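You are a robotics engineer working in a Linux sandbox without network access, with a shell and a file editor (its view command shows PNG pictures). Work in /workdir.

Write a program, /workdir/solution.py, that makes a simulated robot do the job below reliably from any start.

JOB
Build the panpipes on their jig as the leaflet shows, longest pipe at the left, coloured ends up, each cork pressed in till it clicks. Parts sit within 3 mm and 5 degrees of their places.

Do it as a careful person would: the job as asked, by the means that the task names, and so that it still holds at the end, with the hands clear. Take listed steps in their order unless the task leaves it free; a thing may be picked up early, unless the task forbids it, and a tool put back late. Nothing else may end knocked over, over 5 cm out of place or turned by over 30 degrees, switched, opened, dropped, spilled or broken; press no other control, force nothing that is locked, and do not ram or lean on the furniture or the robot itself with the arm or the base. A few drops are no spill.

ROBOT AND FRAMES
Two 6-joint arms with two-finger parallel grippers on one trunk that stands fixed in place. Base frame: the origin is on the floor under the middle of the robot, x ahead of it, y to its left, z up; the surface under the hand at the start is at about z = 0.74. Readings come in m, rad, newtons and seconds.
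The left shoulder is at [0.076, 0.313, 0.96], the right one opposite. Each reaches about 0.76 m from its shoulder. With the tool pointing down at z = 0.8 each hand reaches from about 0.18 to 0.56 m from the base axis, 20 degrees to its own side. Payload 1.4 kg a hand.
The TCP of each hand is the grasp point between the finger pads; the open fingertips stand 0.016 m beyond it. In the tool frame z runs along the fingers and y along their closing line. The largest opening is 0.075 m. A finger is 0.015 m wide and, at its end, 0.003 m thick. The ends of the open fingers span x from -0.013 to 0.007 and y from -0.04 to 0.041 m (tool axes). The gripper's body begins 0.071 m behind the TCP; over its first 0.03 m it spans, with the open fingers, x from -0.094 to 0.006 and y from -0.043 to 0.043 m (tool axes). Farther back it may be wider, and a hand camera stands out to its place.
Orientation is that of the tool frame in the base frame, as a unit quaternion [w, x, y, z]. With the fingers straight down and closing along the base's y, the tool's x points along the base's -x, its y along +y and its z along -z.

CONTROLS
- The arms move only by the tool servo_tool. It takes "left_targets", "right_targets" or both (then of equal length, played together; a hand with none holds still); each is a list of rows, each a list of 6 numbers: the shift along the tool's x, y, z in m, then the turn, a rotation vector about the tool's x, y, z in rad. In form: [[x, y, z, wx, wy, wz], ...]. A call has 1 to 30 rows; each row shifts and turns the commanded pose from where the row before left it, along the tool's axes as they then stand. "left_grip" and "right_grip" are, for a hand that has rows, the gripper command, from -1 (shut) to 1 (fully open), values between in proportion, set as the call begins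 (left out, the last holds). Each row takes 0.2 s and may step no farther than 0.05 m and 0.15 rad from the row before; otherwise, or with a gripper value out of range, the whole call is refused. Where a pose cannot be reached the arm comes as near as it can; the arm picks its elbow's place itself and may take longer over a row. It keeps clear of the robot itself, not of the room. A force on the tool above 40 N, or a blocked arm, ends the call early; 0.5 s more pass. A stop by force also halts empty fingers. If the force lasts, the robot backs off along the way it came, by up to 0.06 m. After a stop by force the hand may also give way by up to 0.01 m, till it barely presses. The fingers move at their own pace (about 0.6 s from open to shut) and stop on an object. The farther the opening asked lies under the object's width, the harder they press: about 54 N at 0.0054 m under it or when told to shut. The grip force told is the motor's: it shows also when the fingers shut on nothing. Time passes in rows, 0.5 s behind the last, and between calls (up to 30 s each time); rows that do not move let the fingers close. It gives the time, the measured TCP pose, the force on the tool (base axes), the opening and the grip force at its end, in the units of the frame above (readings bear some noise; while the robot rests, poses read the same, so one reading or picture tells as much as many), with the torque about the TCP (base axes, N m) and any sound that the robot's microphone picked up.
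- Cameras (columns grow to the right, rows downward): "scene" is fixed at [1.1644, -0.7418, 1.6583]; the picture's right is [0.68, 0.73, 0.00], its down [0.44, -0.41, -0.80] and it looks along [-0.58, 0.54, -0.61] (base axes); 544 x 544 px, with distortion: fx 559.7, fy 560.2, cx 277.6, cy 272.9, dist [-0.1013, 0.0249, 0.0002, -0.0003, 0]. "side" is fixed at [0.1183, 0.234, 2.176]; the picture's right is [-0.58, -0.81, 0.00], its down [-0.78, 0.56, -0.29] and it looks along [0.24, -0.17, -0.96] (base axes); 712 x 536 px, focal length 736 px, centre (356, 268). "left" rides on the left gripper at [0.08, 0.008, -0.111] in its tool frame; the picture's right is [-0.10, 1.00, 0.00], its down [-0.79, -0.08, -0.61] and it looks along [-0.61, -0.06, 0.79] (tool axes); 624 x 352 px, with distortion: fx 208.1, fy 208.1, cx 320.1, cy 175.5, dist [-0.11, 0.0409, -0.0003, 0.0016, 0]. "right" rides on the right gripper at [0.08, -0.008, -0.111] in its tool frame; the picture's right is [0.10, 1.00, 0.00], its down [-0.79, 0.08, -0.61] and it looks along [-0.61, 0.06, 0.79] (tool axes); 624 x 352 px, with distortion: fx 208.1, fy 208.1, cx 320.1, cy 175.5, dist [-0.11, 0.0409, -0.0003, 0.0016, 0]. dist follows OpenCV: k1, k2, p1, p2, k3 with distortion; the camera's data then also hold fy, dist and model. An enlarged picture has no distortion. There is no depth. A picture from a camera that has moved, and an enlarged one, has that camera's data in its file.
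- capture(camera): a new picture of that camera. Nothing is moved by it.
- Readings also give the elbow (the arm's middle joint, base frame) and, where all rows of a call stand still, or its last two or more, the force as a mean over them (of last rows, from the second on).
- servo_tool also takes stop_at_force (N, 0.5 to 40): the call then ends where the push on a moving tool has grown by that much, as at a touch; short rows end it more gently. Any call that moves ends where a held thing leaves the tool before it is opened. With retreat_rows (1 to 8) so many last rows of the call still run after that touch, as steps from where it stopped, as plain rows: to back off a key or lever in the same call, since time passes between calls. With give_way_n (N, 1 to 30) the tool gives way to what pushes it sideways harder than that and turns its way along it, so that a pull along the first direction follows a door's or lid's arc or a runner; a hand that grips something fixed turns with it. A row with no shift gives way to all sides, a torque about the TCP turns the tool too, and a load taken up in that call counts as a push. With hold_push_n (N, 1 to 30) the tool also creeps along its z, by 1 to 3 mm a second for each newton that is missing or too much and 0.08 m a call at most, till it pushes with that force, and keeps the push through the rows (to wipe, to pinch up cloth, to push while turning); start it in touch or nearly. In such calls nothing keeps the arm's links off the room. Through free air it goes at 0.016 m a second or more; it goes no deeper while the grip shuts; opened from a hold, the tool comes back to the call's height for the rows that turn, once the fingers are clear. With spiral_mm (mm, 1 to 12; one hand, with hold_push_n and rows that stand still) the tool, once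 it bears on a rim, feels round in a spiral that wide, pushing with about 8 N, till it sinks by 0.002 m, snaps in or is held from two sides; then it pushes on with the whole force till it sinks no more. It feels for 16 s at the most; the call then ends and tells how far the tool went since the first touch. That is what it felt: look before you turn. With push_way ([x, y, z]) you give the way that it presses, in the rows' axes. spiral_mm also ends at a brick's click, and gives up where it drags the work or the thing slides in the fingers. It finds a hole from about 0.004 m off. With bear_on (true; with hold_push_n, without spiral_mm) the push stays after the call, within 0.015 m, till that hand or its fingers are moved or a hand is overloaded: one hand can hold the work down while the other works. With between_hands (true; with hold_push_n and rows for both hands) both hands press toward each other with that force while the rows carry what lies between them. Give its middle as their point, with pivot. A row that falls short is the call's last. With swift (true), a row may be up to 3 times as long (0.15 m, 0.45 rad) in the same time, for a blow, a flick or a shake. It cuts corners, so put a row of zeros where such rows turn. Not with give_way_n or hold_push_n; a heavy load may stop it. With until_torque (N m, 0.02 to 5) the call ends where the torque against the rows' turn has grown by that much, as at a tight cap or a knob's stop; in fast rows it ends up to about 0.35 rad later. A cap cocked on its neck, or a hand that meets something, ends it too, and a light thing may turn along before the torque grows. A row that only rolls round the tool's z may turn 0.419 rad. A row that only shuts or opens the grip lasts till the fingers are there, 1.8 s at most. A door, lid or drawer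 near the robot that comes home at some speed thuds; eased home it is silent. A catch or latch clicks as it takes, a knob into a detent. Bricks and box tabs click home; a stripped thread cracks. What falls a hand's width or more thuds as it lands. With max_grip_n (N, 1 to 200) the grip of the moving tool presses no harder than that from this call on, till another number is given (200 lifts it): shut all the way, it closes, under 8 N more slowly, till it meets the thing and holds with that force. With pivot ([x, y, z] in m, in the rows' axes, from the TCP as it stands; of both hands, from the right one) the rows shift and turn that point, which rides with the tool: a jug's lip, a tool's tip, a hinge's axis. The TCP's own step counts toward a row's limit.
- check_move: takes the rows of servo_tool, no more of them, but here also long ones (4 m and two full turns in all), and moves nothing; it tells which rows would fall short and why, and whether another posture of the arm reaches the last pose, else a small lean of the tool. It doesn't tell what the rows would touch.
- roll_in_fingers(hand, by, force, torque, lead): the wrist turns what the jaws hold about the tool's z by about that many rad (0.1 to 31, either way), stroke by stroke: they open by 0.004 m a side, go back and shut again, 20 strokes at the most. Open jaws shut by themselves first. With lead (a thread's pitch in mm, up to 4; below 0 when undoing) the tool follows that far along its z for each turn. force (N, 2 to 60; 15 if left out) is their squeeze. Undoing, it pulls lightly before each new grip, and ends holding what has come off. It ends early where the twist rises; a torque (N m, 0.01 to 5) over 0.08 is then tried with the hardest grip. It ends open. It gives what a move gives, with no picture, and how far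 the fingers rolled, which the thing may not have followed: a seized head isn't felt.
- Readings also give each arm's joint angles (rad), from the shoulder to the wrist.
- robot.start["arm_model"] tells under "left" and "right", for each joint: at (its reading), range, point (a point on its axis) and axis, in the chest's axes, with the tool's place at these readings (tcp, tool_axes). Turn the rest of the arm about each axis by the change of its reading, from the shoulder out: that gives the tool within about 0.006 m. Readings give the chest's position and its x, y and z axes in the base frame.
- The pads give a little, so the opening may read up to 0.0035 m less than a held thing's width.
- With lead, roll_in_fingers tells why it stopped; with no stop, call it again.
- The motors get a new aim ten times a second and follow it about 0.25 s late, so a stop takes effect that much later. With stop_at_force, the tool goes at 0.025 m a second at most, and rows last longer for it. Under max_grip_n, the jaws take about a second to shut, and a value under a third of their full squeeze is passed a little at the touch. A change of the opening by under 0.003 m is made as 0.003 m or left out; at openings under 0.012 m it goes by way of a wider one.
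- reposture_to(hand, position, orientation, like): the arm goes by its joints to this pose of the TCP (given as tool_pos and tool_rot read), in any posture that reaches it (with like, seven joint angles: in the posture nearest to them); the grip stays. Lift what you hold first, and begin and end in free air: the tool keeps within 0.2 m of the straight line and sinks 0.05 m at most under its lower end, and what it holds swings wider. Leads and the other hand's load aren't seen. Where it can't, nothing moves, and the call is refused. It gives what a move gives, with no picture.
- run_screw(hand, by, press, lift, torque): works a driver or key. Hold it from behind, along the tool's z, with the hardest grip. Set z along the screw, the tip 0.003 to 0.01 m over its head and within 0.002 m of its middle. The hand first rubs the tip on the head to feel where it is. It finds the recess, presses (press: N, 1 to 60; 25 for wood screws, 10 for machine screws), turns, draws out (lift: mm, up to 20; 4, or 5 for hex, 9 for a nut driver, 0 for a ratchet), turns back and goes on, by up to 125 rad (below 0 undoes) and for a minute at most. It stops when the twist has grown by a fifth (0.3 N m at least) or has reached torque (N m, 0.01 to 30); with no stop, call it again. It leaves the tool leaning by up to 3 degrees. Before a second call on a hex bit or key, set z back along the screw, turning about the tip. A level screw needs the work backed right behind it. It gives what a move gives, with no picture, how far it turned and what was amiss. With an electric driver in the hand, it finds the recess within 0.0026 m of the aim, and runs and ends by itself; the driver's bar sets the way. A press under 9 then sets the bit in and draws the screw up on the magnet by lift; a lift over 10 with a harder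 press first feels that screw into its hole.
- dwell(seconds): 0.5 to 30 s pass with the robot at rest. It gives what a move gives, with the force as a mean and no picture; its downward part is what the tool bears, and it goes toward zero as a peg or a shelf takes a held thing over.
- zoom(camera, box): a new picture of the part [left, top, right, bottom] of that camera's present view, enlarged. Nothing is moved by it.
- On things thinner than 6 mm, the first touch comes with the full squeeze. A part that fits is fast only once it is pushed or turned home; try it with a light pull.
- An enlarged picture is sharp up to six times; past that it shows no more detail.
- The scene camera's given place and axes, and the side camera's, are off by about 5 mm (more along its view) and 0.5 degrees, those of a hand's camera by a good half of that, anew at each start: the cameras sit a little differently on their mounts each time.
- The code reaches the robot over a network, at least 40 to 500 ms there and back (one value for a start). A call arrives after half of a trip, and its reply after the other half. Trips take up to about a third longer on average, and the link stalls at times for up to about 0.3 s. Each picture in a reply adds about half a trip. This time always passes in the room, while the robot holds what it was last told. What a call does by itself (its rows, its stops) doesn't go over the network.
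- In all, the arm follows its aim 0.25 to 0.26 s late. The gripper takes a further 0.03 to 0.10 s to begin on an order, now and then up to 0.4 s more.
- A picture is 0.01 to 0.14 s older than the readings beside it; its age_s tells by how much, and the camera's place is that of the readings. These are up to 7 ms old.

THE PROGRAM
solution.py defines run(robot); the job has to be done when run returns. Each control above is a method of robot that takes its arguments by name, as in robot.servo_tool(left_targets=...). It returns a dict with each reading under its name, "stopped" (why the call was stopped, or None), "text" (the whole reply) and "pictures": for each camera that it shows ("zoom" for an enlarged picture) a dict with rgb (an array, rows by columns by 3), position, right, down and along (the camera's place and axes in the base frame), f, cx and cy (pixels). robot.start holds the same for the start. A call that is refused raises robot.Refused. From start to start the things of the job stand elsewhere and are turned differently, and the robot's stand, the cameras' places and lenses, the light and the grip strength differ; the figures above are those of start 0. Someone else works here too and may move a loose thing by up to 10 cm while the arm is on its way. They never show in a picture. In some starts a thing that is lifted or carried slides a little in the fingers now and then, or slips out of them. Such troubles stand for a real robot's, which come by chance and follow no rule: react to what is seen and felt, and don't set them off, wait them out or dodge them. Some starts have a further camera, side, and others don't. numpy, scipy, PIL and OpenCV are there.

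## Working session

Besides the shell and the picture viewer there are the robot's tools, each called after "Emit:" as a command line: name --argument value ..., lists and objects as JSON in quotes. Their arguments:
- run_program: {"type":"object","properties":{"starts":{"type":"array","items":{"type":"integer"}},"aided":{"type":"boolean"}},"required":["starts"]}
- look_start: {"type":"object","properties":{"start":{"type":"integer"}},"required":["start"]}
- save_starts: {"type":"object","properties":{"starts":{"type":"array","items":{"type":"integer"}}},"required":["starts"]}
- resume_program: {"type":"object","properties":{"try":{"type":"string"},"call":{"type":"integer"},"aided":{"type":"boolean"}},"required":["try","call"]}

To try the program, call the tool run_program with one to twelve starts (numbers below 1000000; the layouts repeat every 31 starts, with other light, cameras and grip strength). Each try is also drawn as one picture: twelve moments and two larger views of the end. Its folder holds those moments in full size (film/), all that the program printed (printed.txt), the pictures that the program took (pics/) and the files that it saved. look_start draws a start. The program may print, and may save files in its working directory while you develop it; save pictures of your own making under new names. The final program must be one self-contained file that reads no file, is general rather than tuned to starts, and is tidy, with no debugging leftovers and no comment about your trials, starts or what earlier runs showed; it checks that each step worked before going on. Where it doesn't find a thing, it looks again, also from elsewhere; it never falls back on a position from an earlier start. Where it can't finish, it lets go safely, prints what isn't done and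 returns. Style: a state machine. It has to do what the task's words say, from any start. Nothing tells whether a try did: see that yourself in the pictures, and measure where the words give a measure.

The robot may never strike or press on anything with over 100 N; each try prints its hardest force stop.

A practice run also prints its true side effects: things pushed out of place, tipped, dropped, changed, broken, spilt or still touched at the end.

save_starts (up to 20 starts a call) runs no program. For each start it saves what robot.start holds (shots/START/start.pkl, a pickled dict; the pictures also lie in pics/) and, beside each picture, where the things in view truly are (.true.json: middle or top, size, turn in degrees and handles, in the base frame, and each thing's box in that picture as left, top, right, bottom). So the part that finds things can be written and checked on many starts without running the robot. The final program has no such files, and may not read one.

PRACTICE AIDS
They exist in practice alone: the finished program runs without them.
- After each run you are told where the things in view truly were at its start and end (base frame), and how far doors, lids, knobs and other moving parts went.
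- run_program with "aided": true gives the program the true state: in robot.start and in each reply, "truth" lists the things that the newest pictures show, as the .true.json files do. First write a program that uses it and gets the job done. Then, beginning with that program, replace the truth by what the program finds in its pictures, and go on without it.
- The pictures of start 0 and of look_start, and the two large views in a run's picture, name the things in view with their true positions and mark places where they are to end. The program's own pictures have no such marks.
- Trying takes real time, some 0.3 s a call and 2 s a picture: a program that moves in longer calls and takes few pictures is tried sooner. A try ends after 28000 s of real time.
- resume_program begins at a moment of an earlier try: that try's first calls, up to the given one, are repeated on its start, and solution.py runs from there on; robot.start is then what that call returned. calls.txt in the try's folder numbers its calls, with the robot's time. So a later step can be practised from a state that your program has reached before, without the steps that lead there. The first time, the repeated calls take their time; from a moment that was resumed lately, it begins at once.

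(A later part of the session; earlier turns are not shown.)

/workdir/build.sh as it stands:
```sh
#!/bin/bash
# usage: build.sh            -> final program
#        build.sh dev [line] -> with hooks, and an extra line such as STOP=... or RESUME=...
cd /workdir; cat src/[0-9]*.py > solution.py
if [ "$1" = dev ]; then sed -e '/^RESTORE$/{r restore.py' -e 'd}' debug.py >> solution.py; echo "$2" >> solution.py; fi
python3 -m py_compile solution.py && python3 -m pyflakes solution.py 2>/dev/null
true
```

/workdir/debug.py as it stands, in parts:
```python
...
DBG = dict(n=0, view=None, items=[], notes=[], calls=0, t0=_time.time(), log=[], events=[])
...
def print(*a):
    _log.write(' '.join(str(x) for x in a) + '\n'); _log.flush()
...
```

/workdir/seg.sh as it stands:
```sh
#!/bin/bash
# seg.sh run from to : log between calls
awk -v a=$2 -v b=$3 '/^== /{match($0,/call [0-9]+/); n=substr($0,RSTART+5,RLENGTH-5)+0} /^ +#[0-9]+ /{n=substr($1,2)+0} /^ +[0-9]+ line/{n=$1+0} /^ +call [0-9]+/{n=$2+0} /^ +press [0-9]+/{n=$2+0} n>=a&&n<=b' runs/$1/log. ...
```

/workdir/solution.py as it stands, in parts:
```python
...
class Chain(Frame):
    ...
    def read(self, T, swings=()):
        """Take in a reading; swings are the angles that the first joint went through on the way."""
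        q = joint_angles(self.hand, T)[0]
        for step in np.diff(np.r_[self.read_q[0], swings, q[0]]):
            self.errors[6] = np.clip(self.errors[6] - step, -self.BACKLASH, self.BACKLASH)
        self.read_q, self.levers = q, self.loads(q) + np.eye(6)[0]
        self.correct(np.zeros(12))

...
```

```bash
cd /workdir && python3 - <<'E'
s=open('debug.py').read()
l=s.splitlines(True)
# drop the doubled summary lines
idx=[i for i,x in enumerate(l) if x.strip().startswith("_pickle.dump(DBG['log']")]
print(idx)
if len(idx)>1: l=l[:idx[1]]
open('debug.py','w').write(''.join(l))
E
./build.sh dev && tail -3 solution.py | cut -c1-120; rm -rf runs/00* runs/01*; df -h /workdir | tail -1
```

```text
[122]
        _pickle.dump(DBG['log'], open('log.pkl', 'wb'))
        _b.print(f"calls {DBG['calls']} real {_time.time() - DBG['t0']:.0f}s cpu {_time.process_time():.0f}s mem {_mem()

/dev/vda        252G  5.9G   76G   8% /
```

Emit:
run_program --starts '[93,94,95,96,97,98,99,100]'

```text
start 93: the program ran to its end; ended at 1392 s after 844 calls; force stops 0; side effects: none; picture: runs/039_start93/film.png
truly, at the start (base frame, m): plain band middle [0.327, 0.029, 0.748], turned 47.0 degrees; strap band middle [0.598, 0.108, 0.748], turned -131.0 degrees; cane pipe middle [0.612, 0.31, 0.838], turned -98.0 degrees; cane pipe middle [0.605, 0.258, 0.829], turned -98.0 degrees; cane pipe middle [0.619, 0.361, 0.821], turned -98.0 degrees; cane pipe middle [0.568, 0.369, 0.81], turned -98.0 degrees; cane pipe middle [0.554, 0.266, 0.804], turned -98.0 degrees; cane pipe middle [0.509, 0.324, 0.797], turned -98.0 degrees; cane pipe middle [0.502, 0.273, 0.792], turned -98.0 degrees; cane pipe middle [0.516, 0.376, 0.788], turned -98.0 degrees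; tuning cork middle [0.45, -0.077, 0.749], turned 116.0 degrees; tuning cork middle [0.443, -0.16, 0.76], turned -90.0 degrees; tuning cork middle [0.439, -0.252, 0.749], turned 9.0 degrees; tuning cork middle [0.504, -0.071, 0.749], turned 151.0 degrees; tuning cork middle [0.477, -0.263, 0.749], turned 122.0 degrees; tuning cork middle [0.635, -0.143, 0.749], turned -48.0 degrees
truly, at the end (base frame, m): plain band middle [0.46, 0.08, 0.778], turned -90.0 degrees; strap band middle [0.46, 0.08, 0.81], turned -90.0 degrees; cane pipe middle [0.46, 0.153, 0.846], turned 180.0 degrees; cane pipe middle [0.46, 0.132, 0.837], turned 179.0 degrees; cane pipe middle [0.46, 0.111, 0.829], turned -141.0 degrees; cane pipe middle [0.46, 0.091, 0.819], turned 1.0 degrees; cane pipe middle [0.46, 0.069, 0.812], turned 157.0 degrees; cane pipe middle [0.46, 0.048, 0.805], turned 84.0 degrees; cane pipe middle [0.46, 0.027, 0.801], turned 109.0 degrees; cane pipe middle [0.46, 0.006, 0.796], turned 59.0 degrees; tuning cork middle [0.46, 0.006, 0.835], turned -58.0 degrees; tuning cork middle [0.46, 0.153, 0.934], turned -101.0 degrees; tuning cork middle [0.46, 0.111, 0.9], turned -71.0 degrees; tuning cork middle [0.46, 0.048, 0.852], turned -83.0 degrees; tuning cork middle [0.46, 0.132, 0.916], turned -120.0 degrees; tuning cork middle [0.46, 0.069, 0.867], turned -58.0 degrees
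calls 844 real 1877s cpu 157s mem 216/408 open 0 clicked 8 unseen []
566 approach: the fingers have no room at the cork

start 94: the program ran to its end; ended at 1577 s after 896 calls; force stops 0; side effects: none; picture: runs/039_start94/film.png
truly, at the start (base frame, m): plain band middle [0.288, -0.011, 0.748], turned 68.0 degrees; strap band middle [0.596, 0.03, 0.748], turned 92.0 degrees; cane pipe middle [0.544, 0.25, 0.838], turned -87.0 degrees; cane pipe middle [0.547, 0.198, 0.829], turned -87.0 degrees; cane pipe middle [0.542, 0.302, 0.821], turned -87.0 degrees; cane pipe middle [0.49, 0.299, 0.81], turned -87.0 degrees; cane pipe middle [0.495, 0.195, 0.804], turned -87.0 degrees; cane pipe middle [0.44, 0.244, 0.797], turned -87.0 degrees; cane pipe middle [0.443, 0.192, 0.792], turned -87.0 degrees; cane pipe middle [0.438, 0.296, 0.788], turned -87.0 degrees; tuning cork middle [0.395, -0.163, 0.749], turned 5.0 degrees; tuning cork middle [0.394, -0.245, 0.749], turned -131.0 degrees; tuning cork middle [0.417, -0.336, 0.749], turned -88.0 degrees; tuning cork middle [0.501, -0.168, 0.749], turned 37.0 degrees; tuning cork middle [0.48, -0.343, 0.749], turned 33.0 degrees; tuning cork middle [0.608, -0.181, 0.749], turned -128.0 degrees
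truly, at the end (base frame, m): plain band middle [0.46, -0.02, 0.778], turned 90.0 degrees; strap band middle [0.46, -0.021, 0.81], turned 90.0 degrees; cane pipe middle [0.46, 0.053, 0.846], turned -139.0 degrees; cane pipe middle [0.46, 0.032, 0.837], turned -140.0 degrees; cane pipe middle [0.46, 0.011, 0.829], turned -160.0 degrees; cane pipe middle [0.46, -0.009, 0.819], turned -91.0 degrees; cane pipe middle [0.46, -0.031, 0.812], turned -50.0 degrees; cane pipe middle [0.46, -0.052, 0.805], turned -49.0 degrees; cane pipe middle [0.46, -0.073, 0.801], turned -41.0 degrees; cane pipe middle [0.46, -0.094, 0.796], turned -50.0 degrees; tuning cork middle [0.46, 0.053, 0.934], turned -71.0 degrees; tuning cork middle [0.46, -0.031, 0.867], turned -61.0 degrees; tuning cork middle [0.46, -0.073, 0.843], turned -59.0 degrees; tuning cork middle [0.46, -0.009, 0.879], turned -80.0 degrees; tuning cork middle [0.46, 0.032, 0.916], turned -70.0 degrees; tuning cork middle [0.46, -0.052, 0.852], turned -81.0 degrees
calls 896 real 2036s cpu 156s mem 259/330 open 0 clicked 8 unseen []
663 search cork

start 95: the program ran to its end; ended at 1545 s after 839 calls; force stops 0; side effects: none; picture: runs/039_start95/film.png
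truly, at the start (base frame, m): plain band middle [0.321, 0.148, 0.748], turned -54.0 degrees; strap band middle [0.665, 0.126, 0.748], turned 101.0 degrees; cane pipe middle [0.597, 0.275, 0.838], turned -90.0 degrees; cane pipe middle [0.597, 0.223, 0.829], turned -90.0 degrees; cane pipe middle [0.597, 0.327, 0.821], turned -90.0 degrees; cane pipe middle [0.545, 0.327, 0.81], turned -90.0 degrees; cane pipe middle [0.545, 0.223, 0.804], turned -90.0 degrees; cane pipe middle [0.493, 0.275, 0.797], turned -90.0 degrees; cane pipe middle [0.493, 0.223, 0.792], turned -90.0 degrees; cane pipe middle [0.493, 0.327, 0.788], turned -90.0 degrees; tuning cork middle [0.462, -0.159, 0.749], turned 91.0 degrees; tuning cork middle [0.396, -0.185, 0.749], turned -17.0 degrees; tuning cork middle [0.469, -0.293, 0.749], turned 102.0 degrees; tuning cork middle [0.55, -0.158, 0.76], turned -95.0 degrees; tuning cork middle [0.542, -0.251, 0.76], turned -95.0 degrees; tuning cork middle [0.636, -0.143, 0.749], turned -18.0 degrees
truly, at the end (base frame, m): plain band middle [0.51, 0.03, 0.778], turned -90.0 degrees; strap band middle [0.51, 0.03, 0.81], turned 90.0 degrees; cane pipe middle [0.51, 0.103, 0.846], turned 180.0 degrees; cane pipe middle [0.51, 0.082, 0.837], turned 180.0 degrees; cane pipe middle [0.51, 0.061, 0.829], turned -179.0 degrees; cane pipe middle [0.51, 0.04, 0.819], turned -106.0 degrees; cane pipe middle [0.51, 0.019, 0.812], turned -82.0 degrees; cane pipe middle [0.51, -0.002, 0.805], turned -43.0 degrees; cane pipe middle [0.51, -0.022, 0.801], turned -60.0 degrees; cane pipe middle [0.51, -0.044, 0.796], turned -89.0 degrees; tuning cork middle [0.51, 0.019, 0.867], turned -78.0 degrees; tuning cork middle [0.51, 0.103, 0.934], turned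 90.0 degrees; tuning cork middle [0.51, 0.082, 0.916], turned -90.0 degrees; tuning cork middle [0.51, 0.061, 0.9], turned -90.0 degrees; tuning cork middle [0.51, 0.041, 0.879], turned -30.0 degrees; tuning cork middle [0.51, -0.044, 0.835], turned -3.0 degrees
calls 839 real 1988s cpu 138s mem 222/247 open 0 clicked 8 unseen []

start 96: the program ran to its end; ended at 1533 s after 952 calls; force stops 0; side effects: none; picture: runs/039_start96/film.png
truly, at the start (base frame, m): plain band middle [0.349, 0.237, 0.748], turned -89.0 degrees; strap band middle [0.588, 0.104, 0.748], turned 51.0 degrees; cane pipe middle [0.583, 0.301, 0.838], turned -114.0 degrees; cane pipe middle [0.561, 0.254, 0.829], turned -114.0 degrees; cane pipe middle [0.604, 0.348, 0.821], turned -114.0 degrees; cane pipe middle [0.557, 0.37, 0.81], turned -114.0 degrees; cane pipe middle [0.514, 0.275, 0.804], turned -114.0 degrees; cane pipe middle [0.488, 0.344, 0.797], turned -114.0 degrees; cane pipe middle [0.466, 0.297, 0.792], turned -114.0 degrees; cane pipe middle [0.51, 0.392, 0.788], turned -114.0 degrees; tuning cork middle [0.423, -0.06, 0.749], turned 176.0 degrees; tuning cork middle [0.453, -0.168, 0.76], turned -87.0 degrees; tuning cork middle [0.456, -0.215, 0.76], turned -87.0 degrees; tuning cork middle [0.5, -0.066, 0.749], turned -44.0 degrees; tuning cork middle [0.492, -0.265, 0.749], turned -44.0 degrees; tuning cork middle [0.572, -0.096, 0.749], turned 24.0 degrees
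truly, at the end (base frame, m): plain band middle [0.46, 0.08, 0.778], turned 90.0 degrees; strap band middle [0.46, 0.079, 0.81], turned 90.0 degrees; cane pipe middle [0.46, 0.153, 0.846], turned -142.0 degrees; cane pipe middle [0.46, 0.132, 0.837], turned 179.0 degrees; cane pipe middle [0.46, 0.111, 0.829], turned -180.0 degrees; cane pipe middle [0.46, 0.09, 0.819], turned -90.0 degrees; cane pipe middle [0.46, 0.069, 0.812], turned 180.0 degrees; cane pipe middle [0.46, 0.049, 0.805], turned 39.0 degrees; cane pipe middle [0.46, 0.027, 0.801], turned -114.0 degrees; cane pipe middle [0.46, 0.006, 0.796], turned -160.0 degrees; tuning cork middle [0.46, 0.027, 0.843], turned -62.0 degrees; tuning cork middle [0.46, 0.153, 0.934], turned -80.0 degrees; tuning cork middle [0.46, 0.132, 0.916], turned -60.0 degrees; tuning cork middle [0.46, 0.069, 0.867], turned -56.0 degrees; tuning cork middle [0.46, 0.111, 0.9], turned -69.0 degrees; tuning cork middle [0.46, 0.006, 0.835], turned -79.0 degrees
calls 952 real 2078s cpu 163s mem 192/418 open 0 clicked 8 unseen []
309 insert: the pipe 7 sticks on its way down
711 search cork

start 97: the program ran to its end; ended at 1428 s after 835 calls; force stops 0; side effects: none; picture: runs/039_start97/film.png
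truly, at the start (base frame, m): plain band middle [0.572, 0.041, 0.748], turned 132.0 degrees; strap band middle [0.348, 0.001, 0.748], turned 73.0 degrees; cane pipe middle [0.556, 0.279, 0.838], turned -83.0 degrees; cane pipe middle [0.562, 0.227, 0.829], turned -83.0 degrees; cane pipe middle [0.55, 0.331, 0.821], turned -83.0 degrees; cane pipe middle [0.498, 0.325, 0.81], turned -83.0 degrees; cane pipe middle [0.511, 0.221, 0.804], turned -83.0 degrees; cane pipe middle [0.453, 0.267, 0.797], turned -83.0 degrees; cane pipe middle [0.459, 0.215, 0.792], turned -83.0 degrees; cane pipe middle [0.447, 0.318, 0.788], turned -83.0 degrees; tuning cork middle [0.451, -0.177, 0.749], turned 147.0 degrees; tuning cork middle [0.364, -0.263, 0.749], turned 85.0 degrees; tuning cork middle [0.388, -0.309, 0.749], turned -67.0 degrees; tuning cork middle [0.49, -0.213, 0.76], turned -90.0 degrees; tuning cork middle [0.512, -0.356, 0.749], turned -91.0 degrees; tuning cork middle [0.542, -0.174, 0.749], turned 3.0 degrees
truly, at the end (base frame, m): plain band middle [0.46, -0.02, 0.778], turned 90.0 degrees; strap band middle [0.46, -0.021, 0.81], turned 90.0 degrees; cane pipe middle [0.46, 0.053, 0.846], turned -160.0 degrees; cane pipe middle [0.46, 0.032, 0.837], turned -170.0 degrees; cane pipe middle [0.46, 0.011, 0.829], turned -170.0 degrees; cane pipe middle [0.46, -0.01, 0.819], turned 19.0 degrees; cane pipe middle [0.46, -0.031, 0.812], turned -41.0 degrees; cane pipe middle [0.46, -0.051, 0.805], turned -49.0 degrees; cane pipe middle [0.46, -0.073, 0.801], turned -48.0 degrees; cane pipe middle [0.46, -0.094, 0.796], turned -52.0 degrees; tuning cork middle [0.46, -0.094, 0.835], turned -103.0 degrees; tuning cork middle [0.46, 0.032, 0.916], turned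 -70.0 degrees; tuning cork middle [0.46, -0.031, 0.867], turned -70.0 degrees; tuning cork middle [0.46, 0.011, 0.9], turned -10.0 degrees; tuning cork middle [0.46, -0.051, 0.852], turned -71.0 degrees; tuning cork middle [0.46, -0.01, 0.879], turned -80.0 degrees
calls 835 real 1920s cpu 164s mem 193/339 open 0 clicked 8 unseen []
14 approach: the plain band is not where it was
14 search plain band

start 98: the program ran to its end; ended at 1542 s after 888 calls; force stops 0; side effects: none; picture: runs/039_start98/film.png
truly, at the start (base frame, m): plain band middle [0.603, 0.327, 0.748], turned 51.0 degrees; strap band middle [0.674, -0.026, 0.748], turned -82.0 degrees; cane pipe middle [0.457, 0.286, 0.838], turned -56.0 degrees; cane pipe middle [0.486, 0.243, 0.829], turned -56.0 degrees; cane pipe middle [0.428, 0.329, 0.821], turned -56.0 degrees; cane pipe middle [0.385, 0.299, 0.81], turned -56.0 degrees; cane pipe middle [0.443, 0.213, 0.804], turned -56.0 degrees; cane pipe middle [0.371, 0.227, 0.797], turned -56.0 degrees; cane pipe middle [0.401, 0.184, 0.792], turned -56.0 degrees; cane pipe middle [0.342, 0.27, 0.788], turned -56.0 degrees; tuning cork middle [0.391, -0.196, 0.749], turned -43.0 degrees; tuning cork middle [0.429, -0.268, 0.76], turned -78.0 degrees; tuning cork middle [0.439, -0.314, 0.76], turned -78.0 degrees; tuning cork middle [0.475, -0.111, 0.749], turned -91.0 degrees; tuning cork middle [0.484, -0.304, 0.76], turned -78.0 degrees; tuning cork middle [0.53, -0.093, 0.749], turned -62.0 degrees
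truly, at the end (base frame, m): plain band middle [0.46, 0.03, 0.778], turned -90.0 degrees; strap band middle [0.461, 0.029, 0.81], turned -90.0 degrees; cane pipe middle [0.46, 0.103, 0.846], turned -160.0 degrees; cane pipe middle [0.46, 0.082, 0.837], turned -170.0 degrees; cane pipe middle [0.46, 0.061, 0.829], turned -170.0 degrees; cane pipe middle [0.46, 0.04, 0.819], turned -127.0 degrees; cane pipe middle [0.46, 0.019, 0.812], turned -20.0 degrees; cane pipe middle [0.46, -0.002, 0.805], turned -31.0 degrees; cane pipe middle [0.46, -0.023, 0.801], turned -29.0 degrees; cane pipe middle [0.46, -0.044, 0.796], turned -10.0 degrees; tuning cork middle [0.46, 0.103, 0.934], turned 90.0 degrees; tuning cork middle [0.461, 0.061, 0.9], turned 30.0 degrees; tuning cork middle [0.46, 0.04, 0.879], turned -70.0 degrees; tuning cork middle [0.46, -0.044, 0.835], turned -59.0 degrees; tuning cork middle [0.46, 0.019, 0.867], turned 30.0 degrees; tuning cork middle [0.46, -0.023, 0.843], turned -56.0 degrees
calls 888 real 2020s cpu 161s mem 207/343 open 0 clicked 8 unseen []

start 99: the program ran to its end; ended at 1545 s after 902 calls; force stops 0; side effects: none; picture: runs/039_start99/film.png
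truly, at the start (base frame, m): plain band middle [0.307, 0.287, 0.748], turned 56.0 degrees; strap band middle [0.568, 0.13, 0.748], turned 88.0 degrees; cane pipe middle [0.544, 0.387, 0.838], turned -86.0 degrees; cane pipe middle [0.548, 0.335, 0.829], turned -86.0 degrees; cane pipe middle [0.541, 0.439, 0.821], turned -86.0 degrees; cane pipe middle [0.489, 0.436, 0.81], turned -86.0 degrees; cane pipe middle [0.496, 0.332, 0.804], turned -86.0 degrees; cane pipe middle [0.44, 0.38, 0.797], turned -86.0 degrees; cane pipe middle [0.444, 0.328, 0.792], turned -86.0 degrees; cane pipe middle [0.437, 0.432, 0.788], turned -86.0 degrees; tuning cork middle [0.409, -0.057, 0.749], turned 107.0 degrees; tuning cork middle [0.415, -0.126, 0.749], turned -133.0 degrees; tuning cork middle [0.442, -0.237, 0.749], turned 57.0 degrees; tuning cork middle [0.494, -0.056, 0.76], turned -87.0 degrees; tuning cork middle [0.516, -0.19, 0.749], turned -90.0 degrees; tuning cork middle [0.598, -0.083, 0.749], turned 15.0 degrees
truly, at the end (base frame, m): plain band middle [0.46, 0.13, 0.778], turned -90.0 degrees; strap band middle [0.46, 0.129, 0.81], turned 90.0 degrees; cane pipe middle [0.46, 0.203, 0.846], turned -160.0 degrees; cane pipe middle [0.46, 0.182, 0.837], turned -170.0 degrees; cane pipe middle [0.46, 0.161, 0.829], turned -180.0 degrees; cane pipe middle [0.46, 0.14, 0.819], turned 30.0 degrees; cane pipe middle [0.46, 0.12, 0.812], turned 80.0 degrees; cane pipe middle [0.46, 0.098, 0.805], turned 160.0 degrees; cane pipe middle [0.46, 0.077, 0.801], turned 160.0 degrees; cane pipe middle [0.46, 0.056, 0.796], turned 160.0 degrees; tuning cork middle [0.46, 0.098, 0.852], turned -82.0 degrees; tuning cork middle [0.46, 0.056, 0.835], turned -82.0 degrees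; tuning cork middle [0.46, 0.12, 0.867], turned -70.0 degrees; tuning cork middle [0.46, 0.203, 0.934], turned -120.0 degrees; tuning cork middle [0.46, 0.077, 0.843], turned -70.0 degrees; tuning cork middle [0.46, 0.14, 0.879], turned -70.0 degrees
calls 902 real 1998s cpu 158s mem 200/363 open 0 clicked 8 unseen []
10 search plain band
16 approach: the plain band is not where it was
16 search plain band

start 100: the program ran to its end; ended at 1365 s after 867 calls; force stops 0; side effects: none; picture: runs/039_start100/film.png
truly, at the start (base frame, m): plain band middle [0.669, -0.01, 0.748], turned -56.0 degrees; strap band middle [0.682, 0.206, 0.748], turned 118.0 degrees; cane pipe middle [0.508, 0.274, 0.838], turned -98.0 degrees; cane pipe middle [0.501, 0.222, 0.829], turned -98.0 degrees; cane pipe middle [0.515, 0.325, 0.821], turned -98.0 degrees; cane pipe middle [0.464, 0.332, 0.81], turned -98.0 degrees; cane pipe middle [0.449, 0.229, 0.804], turned -98.0 degrees; cane pipe middle [0.405, 0.288, 0.797], turned -98.0 degrees; cane pipe middle [0.398, 0.236, 0.792], turned -98.0 degrees; cane pipe middle [0.412, 0.339, 0.788], turned -98.0 degrees; tuning cork middle [0.446, -0.146, 0.749], turned -139.0 degrees; tuning cork middle [0.438, -0.202, 0.749], turned 160.0 degrees; tuning cork middle [0.493, -0.257, 0.76], turned -90.0 degrees; tuning cork middle [0.559, -0.06, 0.749], turned 116.0 degrees; tuning cork middle [0.54, -0.257, 0.76], turned -90.0 degrees; tuning cork middle [0.639, -0.187, 0.749], turned -92.0 degrees
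truly, at the end (base frame, m): plain band middle [0.51, 0.03, 0.778], turned -90.0 degrees; strap band middle [0.51, 0.03, 0.81], turned 90.0 degrees; cane pipe middle [0.511, 0.103, 0.846], turned -150.0 degrees; cane pipe middle [0.51, 0.082, 0.837], turned -160.0 degrees; cane pipe middle [0.51, 0.061, 0.829], turned -160.0 degrees; cane pipe middle [0.51, 0.04, 0.819], turned -90.0 degrees; cane pipe middle [0.51, 0.019, 0.812], turned -79.0 degrees; cane pipe middle [0.51, -0.002, 0.805], turned -71.0 degrees; cane pipe middle [0.51, -0.023, 0.801], turned -50.0 degrees; cane pipe middle [0.51, -0.044, 0.796], turned -86.0 degrees; tuning cork middle [0.51, -0.002, 0.852], turned -162.0 degrees; tuning cork middle [0.51, 0.019, 0.867], turned -99.0 degrees; tuning cork middle [0.511, 0.103, 0.934], turned -10.0 degrees; tuning cork middle [0.51, -0.044, 0.835], turned -50.0 degrees; tuning cork middle [0.51, 0.082, 0.916], turned -110.0 degrees; tuning cork middle [0.51, -0.023, 0.843], turned -88.0 degrees
calls 867 real 1842s cpu 157s mem 188/368 open 0 clicked 8 unseen []
14 approach: the fingers have no room at the plain band
620 approach: the cork is not where it was
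620 search cork
716 approach: the cork lies the other way round
```

```bash
cd /workdir && ./seg.sh 039_start96 294 322 150 | grep -v "jig 0\.\|pipe [0-6] 0\." | head -50; echo ....; ./seg.sh 039_start99 1 22 130 | head -50; echo ....; ./seg.sh 039_start97 10 20 130 | grep "##\|at \[\|band"; echo ....;  ./seg.sh 039_start100 616 626 130 | grep "##\|at \[\|cork "
```

```text
 #295 pipe 7 0.75/64 [-0.2 0.2 -0.0 0.1 0.2 -0.0]
 #296 pipe 7 1.00/34 [-0.0 -2.0 0.4 -0.8 -0.0 -0.0]
 gate 30: part vs seat [ 3.2 -1.2 51.3] turn [-0.75 -0.31 -0.31]
 holding h77/t59 watcher at [211.5 -6.6 866.4]
== insert (call 296, 732s) mem 200/351
 297 line h=36.0 err [ 2.1 -0. 1. ] turn [-0.28 -0.13 -0.22] F [0.8 0.4 1. ] gap 17
 298 line h=36.0 err [ 1.2 -0.5 -0.2] turn [-0.4 -0.25 0.11] F [-2. -1.2 0.6] gap 17
 299 line h=36.0 err [-0. -1.1 -1.1] turn [-0.48 0.01 0.03] F [ 1.5 1.2 -0.4] gap 17
 #300 pipe 7 0.77/61 [-0.1 0.0 -0.1 0.0 0.2 -0.0]
 #301 pipe 7 1.00/45 [0.0 -0.3 0.3 -0.5 0.0 0.0]
 gate 30: part vs seat [-0.8 -1.2 34.8] turn [-0.89 0.03 0.12]
 302 line h=32.5 err [0.3 0.3 0.4] turn [ 0.01 -0.11 0.21] F [0.1 0.9 0.6] gap 17
 303 line h=29.0 err [-0.7 0.2 0. ] turn [0.04 0.12 0.13] F [-1.7 -0.6 1.1] gap 17
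 304 line h=26.0 err [0.2 0.7 1.1] turn [ 0.1 -0.03 0.23] F [-1.7 -0.8 2.2] gap 17
 #305 pipe 7 0.73/61 [-0.0 -0.1 0.0 0.0 0.0 0.0]
 #306 pipe 7 1.00/49 [0.1 -0.4 0.4 -0.4 -0.0 0.0]
 gate 30: part vs seat [-0.2 0.9 28.1] turn [-0.17 -0.12 0.36]
 307 line h=18.1 err [0.8 2.1 1.1] turn [0.65 0.02 0.32] F [-0.7 -0.4 2.2] gap 16
 308 line h=9.1 err [1. 1.4 0.1] turn [0.35 0.01 0.02] F [0.5 0.1 0.3] gap 16
 309 line h=-0.8 err [-0.5 3.9 4. ] turn [1.38 0.27 0.62] F [-3.7 -2.8 4.3] gap 16
!! MISHAP the pipe 7 sticks on its way down
== recover (call 309, 758s) mem 200/351
== carry (call 310, 764s) mem 200/351
 #314 pipe 7 0.78/70 [-0.0 0.2 -0.1 -0.2 -0.0 0.1]
 #315 pipe 7 0.96/22 [0.0 -0.1 0.3 0.0 -0.0 -0.1]
 follow pipe 7 True [-0.6 -3.4 0.2 -3.1 0.4 0.2]
 gate 30: part vs seat [-1.2 -2.2 47.7] turn [-2.01 2.17 0.29]
 holding h48/t61 watcher at [312.4 217.1 876. ]
== insert (call 315, 789s) mem 200/351
 316 line h=36.0 err [ 1.5 0.9 -0.4] turn [ 0.09 -0.11 0.14] F [-0.4 0.7 1. ] gap 16
 317 line h=36.0 err [-0.7 -0.5 -2.1] turn [-0.03 0.01 0.21] F [ 0.7 1.9 -1.5] gap 16
 318 line h=36.0 err [-0.2 -0.4 -0.3] turn [ 0.03 -0.14 0.17] F [-0.3 0.9 -1.3] gap 16
 #319 pipe 7 0.75/68 [-0.0 0.1 -0.1 0.1 0.0 -0.0]
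 #320 pipe 7 0.95/25 [0.1 -0.0 0.3 0.2 -0.1 -0.1]
 gate 30: part vs seat [-0.3 -0.5 35.7] turn [ 0.15 -0.28 0.03]
 321 line h=32.5 err [1. 0.2 2.5] turn [ 0.14 -0.12 -0.13] F [-2.1 -1.4 1.7] gap 16
 322 line h=32.5 err [-0.2 -0.1 -0.1] turn [-0.02 0.26 -0.06] F [-1.3 -0.7 0.8] gap 16
....
 #5 find jig 0.94/540 
 at [470.1 148.9 770.7] yaw 4 2.5s
 #6 jig 0.88/551 [-30.3 -38.7 -26.8 -3.2 1.9 -2.2]
 #7 find pipe stand 0.90/527 
 at [488.2 395.1 763.3] yaw 6 4.9s
 #7 find strap band 0.70/489 
 at [570.9 143.2 748. ] yaw 180 6.0s
 #8 find cork block 0.90/383 
 at [506.5 -91.4 749. ] yaw 5 12.4s
 #8 strap band 0.71/479 [0.7 1.5 -0.5 0.1 -0.2 -0.1]
 #9 find leaflet 0.99/87 
 at [770.3 127.9 893. ] yaw 0 3.4s
 #10 leaflet 0.98/91 [-0.8 0.6 0.3 -0.2 -0.1 0.4]
== choose (call 10, 61s) mem 188/363
== search (call 10, 61s) mem 188/363
 #13 jig 0.97/174 [-1.5 -1.0 5.0 0.7 -0.8 -0.6]
 #13 pipe stand 0.90/181 [0.4 -0.9 0.6 0.1 -0.3 0.2]
 #13 plain band 0.11/72 BAD [1.7 1.0 7.1 0.9 3.6 -0.2]
 #13 find plain band 0.86/372 
 at [304.9 292.1 747.9] yaw 148 2.5s
== choose (call 13, 72s) mem 200/363
== count_corks (call 13, 72s) mem 200/363
 #14 cork block 0.88/367 [-1.7 3.4 -2.4 -0.0 0.3 0.2]
 #14 cork 0.92/70 [0.1 -0.2 -0.3 -0.1 -0.3 -0.0]
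 #14 cork 0.84/72 [-0.0 0.0 -0.2 -0.5 -0.6 -0.0]
 #14 find cork 0.92/93 
 at [ 619.7 -158.3 749. ] yaw -126 0.6s
 #14 find cork 0.86/88 
 at [606.7 -64.9 749. ] yaw -162 0.6s
 #14 find cork 0.83/93 
 at [ 526.2 -175.7 749. ] yaw 93 0.5s
 #14 find cork 0.89/101 
 at [ 423.4 -113.7 749. ] yaw 48 0.4s
 #14 find cork 0.81/94 
 at [ 454. -225.1 749. ] yaw -125 0.4s
 #14 find cork 0.74/96 
 at [414.5 -45.2 749. ] yaw -72 0.7s
== choose (call 14, 78s) mem 200/363
## plain band at [304.7 294. 747.9] cost 0.3 left w27 h58/t15 -> jig [462.7 142. 778.1] 
== approach (call 14, 78s) mem 200/363
 #16 jig 0.93/230 [2.2 -1.2 -1.0 0.1 0.2 0.0]
 #16 pipe stand 0.70/13 BAD [-0.4 0.1 0.0 -0.0 -0.0 0.1]
 #16 plain band 0.02/311 BAD [0.1 -0.1 0.0 0.0 0.0 -0.0]
 follow plain band False [0.0 0.0 0.0 0.0 0.0 0.0]
!! MISHAP the plain band is not where it was
== recover (call 16, 87s) mem 184/363
== choose (call 16, 87s) mem 184/363
== search (call 16, 87s) mem 184/363
 #18 jig 0.95/221 [-2.8 -1.5 -2.2 0.1 0.4 -0.4]
 #18 pipe stand 0.77/130 [-0.6 0.8 0.8 0.2 0.1 -0.0]
....
 at [ 456.1 -173.3 749. ] yaw -31 1.0s
 at [ 394.6 -306.1 749. ] yaw 114 2.0s
 at [ 547.7 -169.6 749. ] yaw -178 1.2s
 at [ 518.5 -351.9 749. ] yaw 90 0.4s
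 at [ 568.4 -333.6 749. ] yaw -115 0.4s
 at [ 369.9 -260.4 749. ] yaw -94 0.4s
 at [ 582.3 -271.5 749. ] yaw -145 0.3s
## plain band at [575.8 45.6 748. ] cost 0.2 left w27 h-47/t25 -> jig [463.9 -16.4 778.1] 
 #14 plain band 0.01/334 BAD [-0.1 -0.1 -0.0 0.0 0.0 -0.1]
 follow plain band False [0.0 0.0 0.0 0.0 0.0 0.0]
!! MISHAP the plain band is not where it was
 #16 plain band 0.21/413 BAD [1.1 0.5 6.8 -0.6 8.1 0.6]
 #16 find plain band 0.65/218 
 at [575.5 -26.4 748. ] yaw 41 7.9s
## plain band at [575.5 -26.4 748. ] cost 0.9 left w27 h-49/t25 -> jig [462.6 -14.7 778.2] 
 #18 plain band 0.88/333 [-0.5 -1.1 -0.9 -0.0 0.1 0.1]
 follow plain band True [-2.3 -1.1 -0.1 0.0 -0.0 -0.1]
 #20 plain band 0.92/309 [-0.2 -0.7 -0.6 -0.0 0.0 0.1]
 follow plain band True [-1.0 -0.5 -0.1 -0.0 -0.0 -0.0]
....
 #616 cork 0.74/26 [-0.6 -0.2 -0.2 -0.1 -0.4 0.2]
 #617 cork 0.73/57 [-0.0 -0.0 0.2 -0.0 0.3 0.0]
 #616 cork 0.78/39 [-0.0 -1.4 0.0 0.1 0.2 -0.0]
 #617 cork 0.55/57 [0.1 0.3 0.7 0.0 -0.5 0.0]
## cork at [ 433. -150.3 749. ] cost 4.0 right w18 h41/t15 -> table [ 426.1 -306.9 749. ] DETOUR
 #620 cork block 0.98/182 [-0.0 -0.1 0.2 0.0 0.1 0.0]
 #620 cork 0.02/97 BAD [-0.0 0.2 0.1 -0.2 -0.0 0.0]
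 follow cork False [0.0 0.0 0.0 0.0 0.0 0.0]
!! MISHAP the cork is not where it was
 #622 cork block 1.00/202 [0.9 0.9 -0.7 0.2 0.1 0.3]
 #622 find cork 0.77/85 
 at [ 360.4 -193.6 749. ] yaw 40 2.8s
## cork at [ 360.4 -193.6 749. ] cost 2.1 right w18 h40/t15 -> pipe 6 [499.1 -6.1 850.6] 
 #624 cork block 0.97/7 BAD [0.3 0.0 0.2 0.0 -0.1 -0.0]
 #624 cork 0.80/84 [0.1 0.4 1.3 0.1 0.2 -0.0]
 #626 cork block 0.91/4 BAD [-0.3 0.1 -0.5 0.0 0.0 -0.0]
 #626 cork 0.81/85 [0.0 -0.4 0.2 0.1 0.0 -0.0]
```

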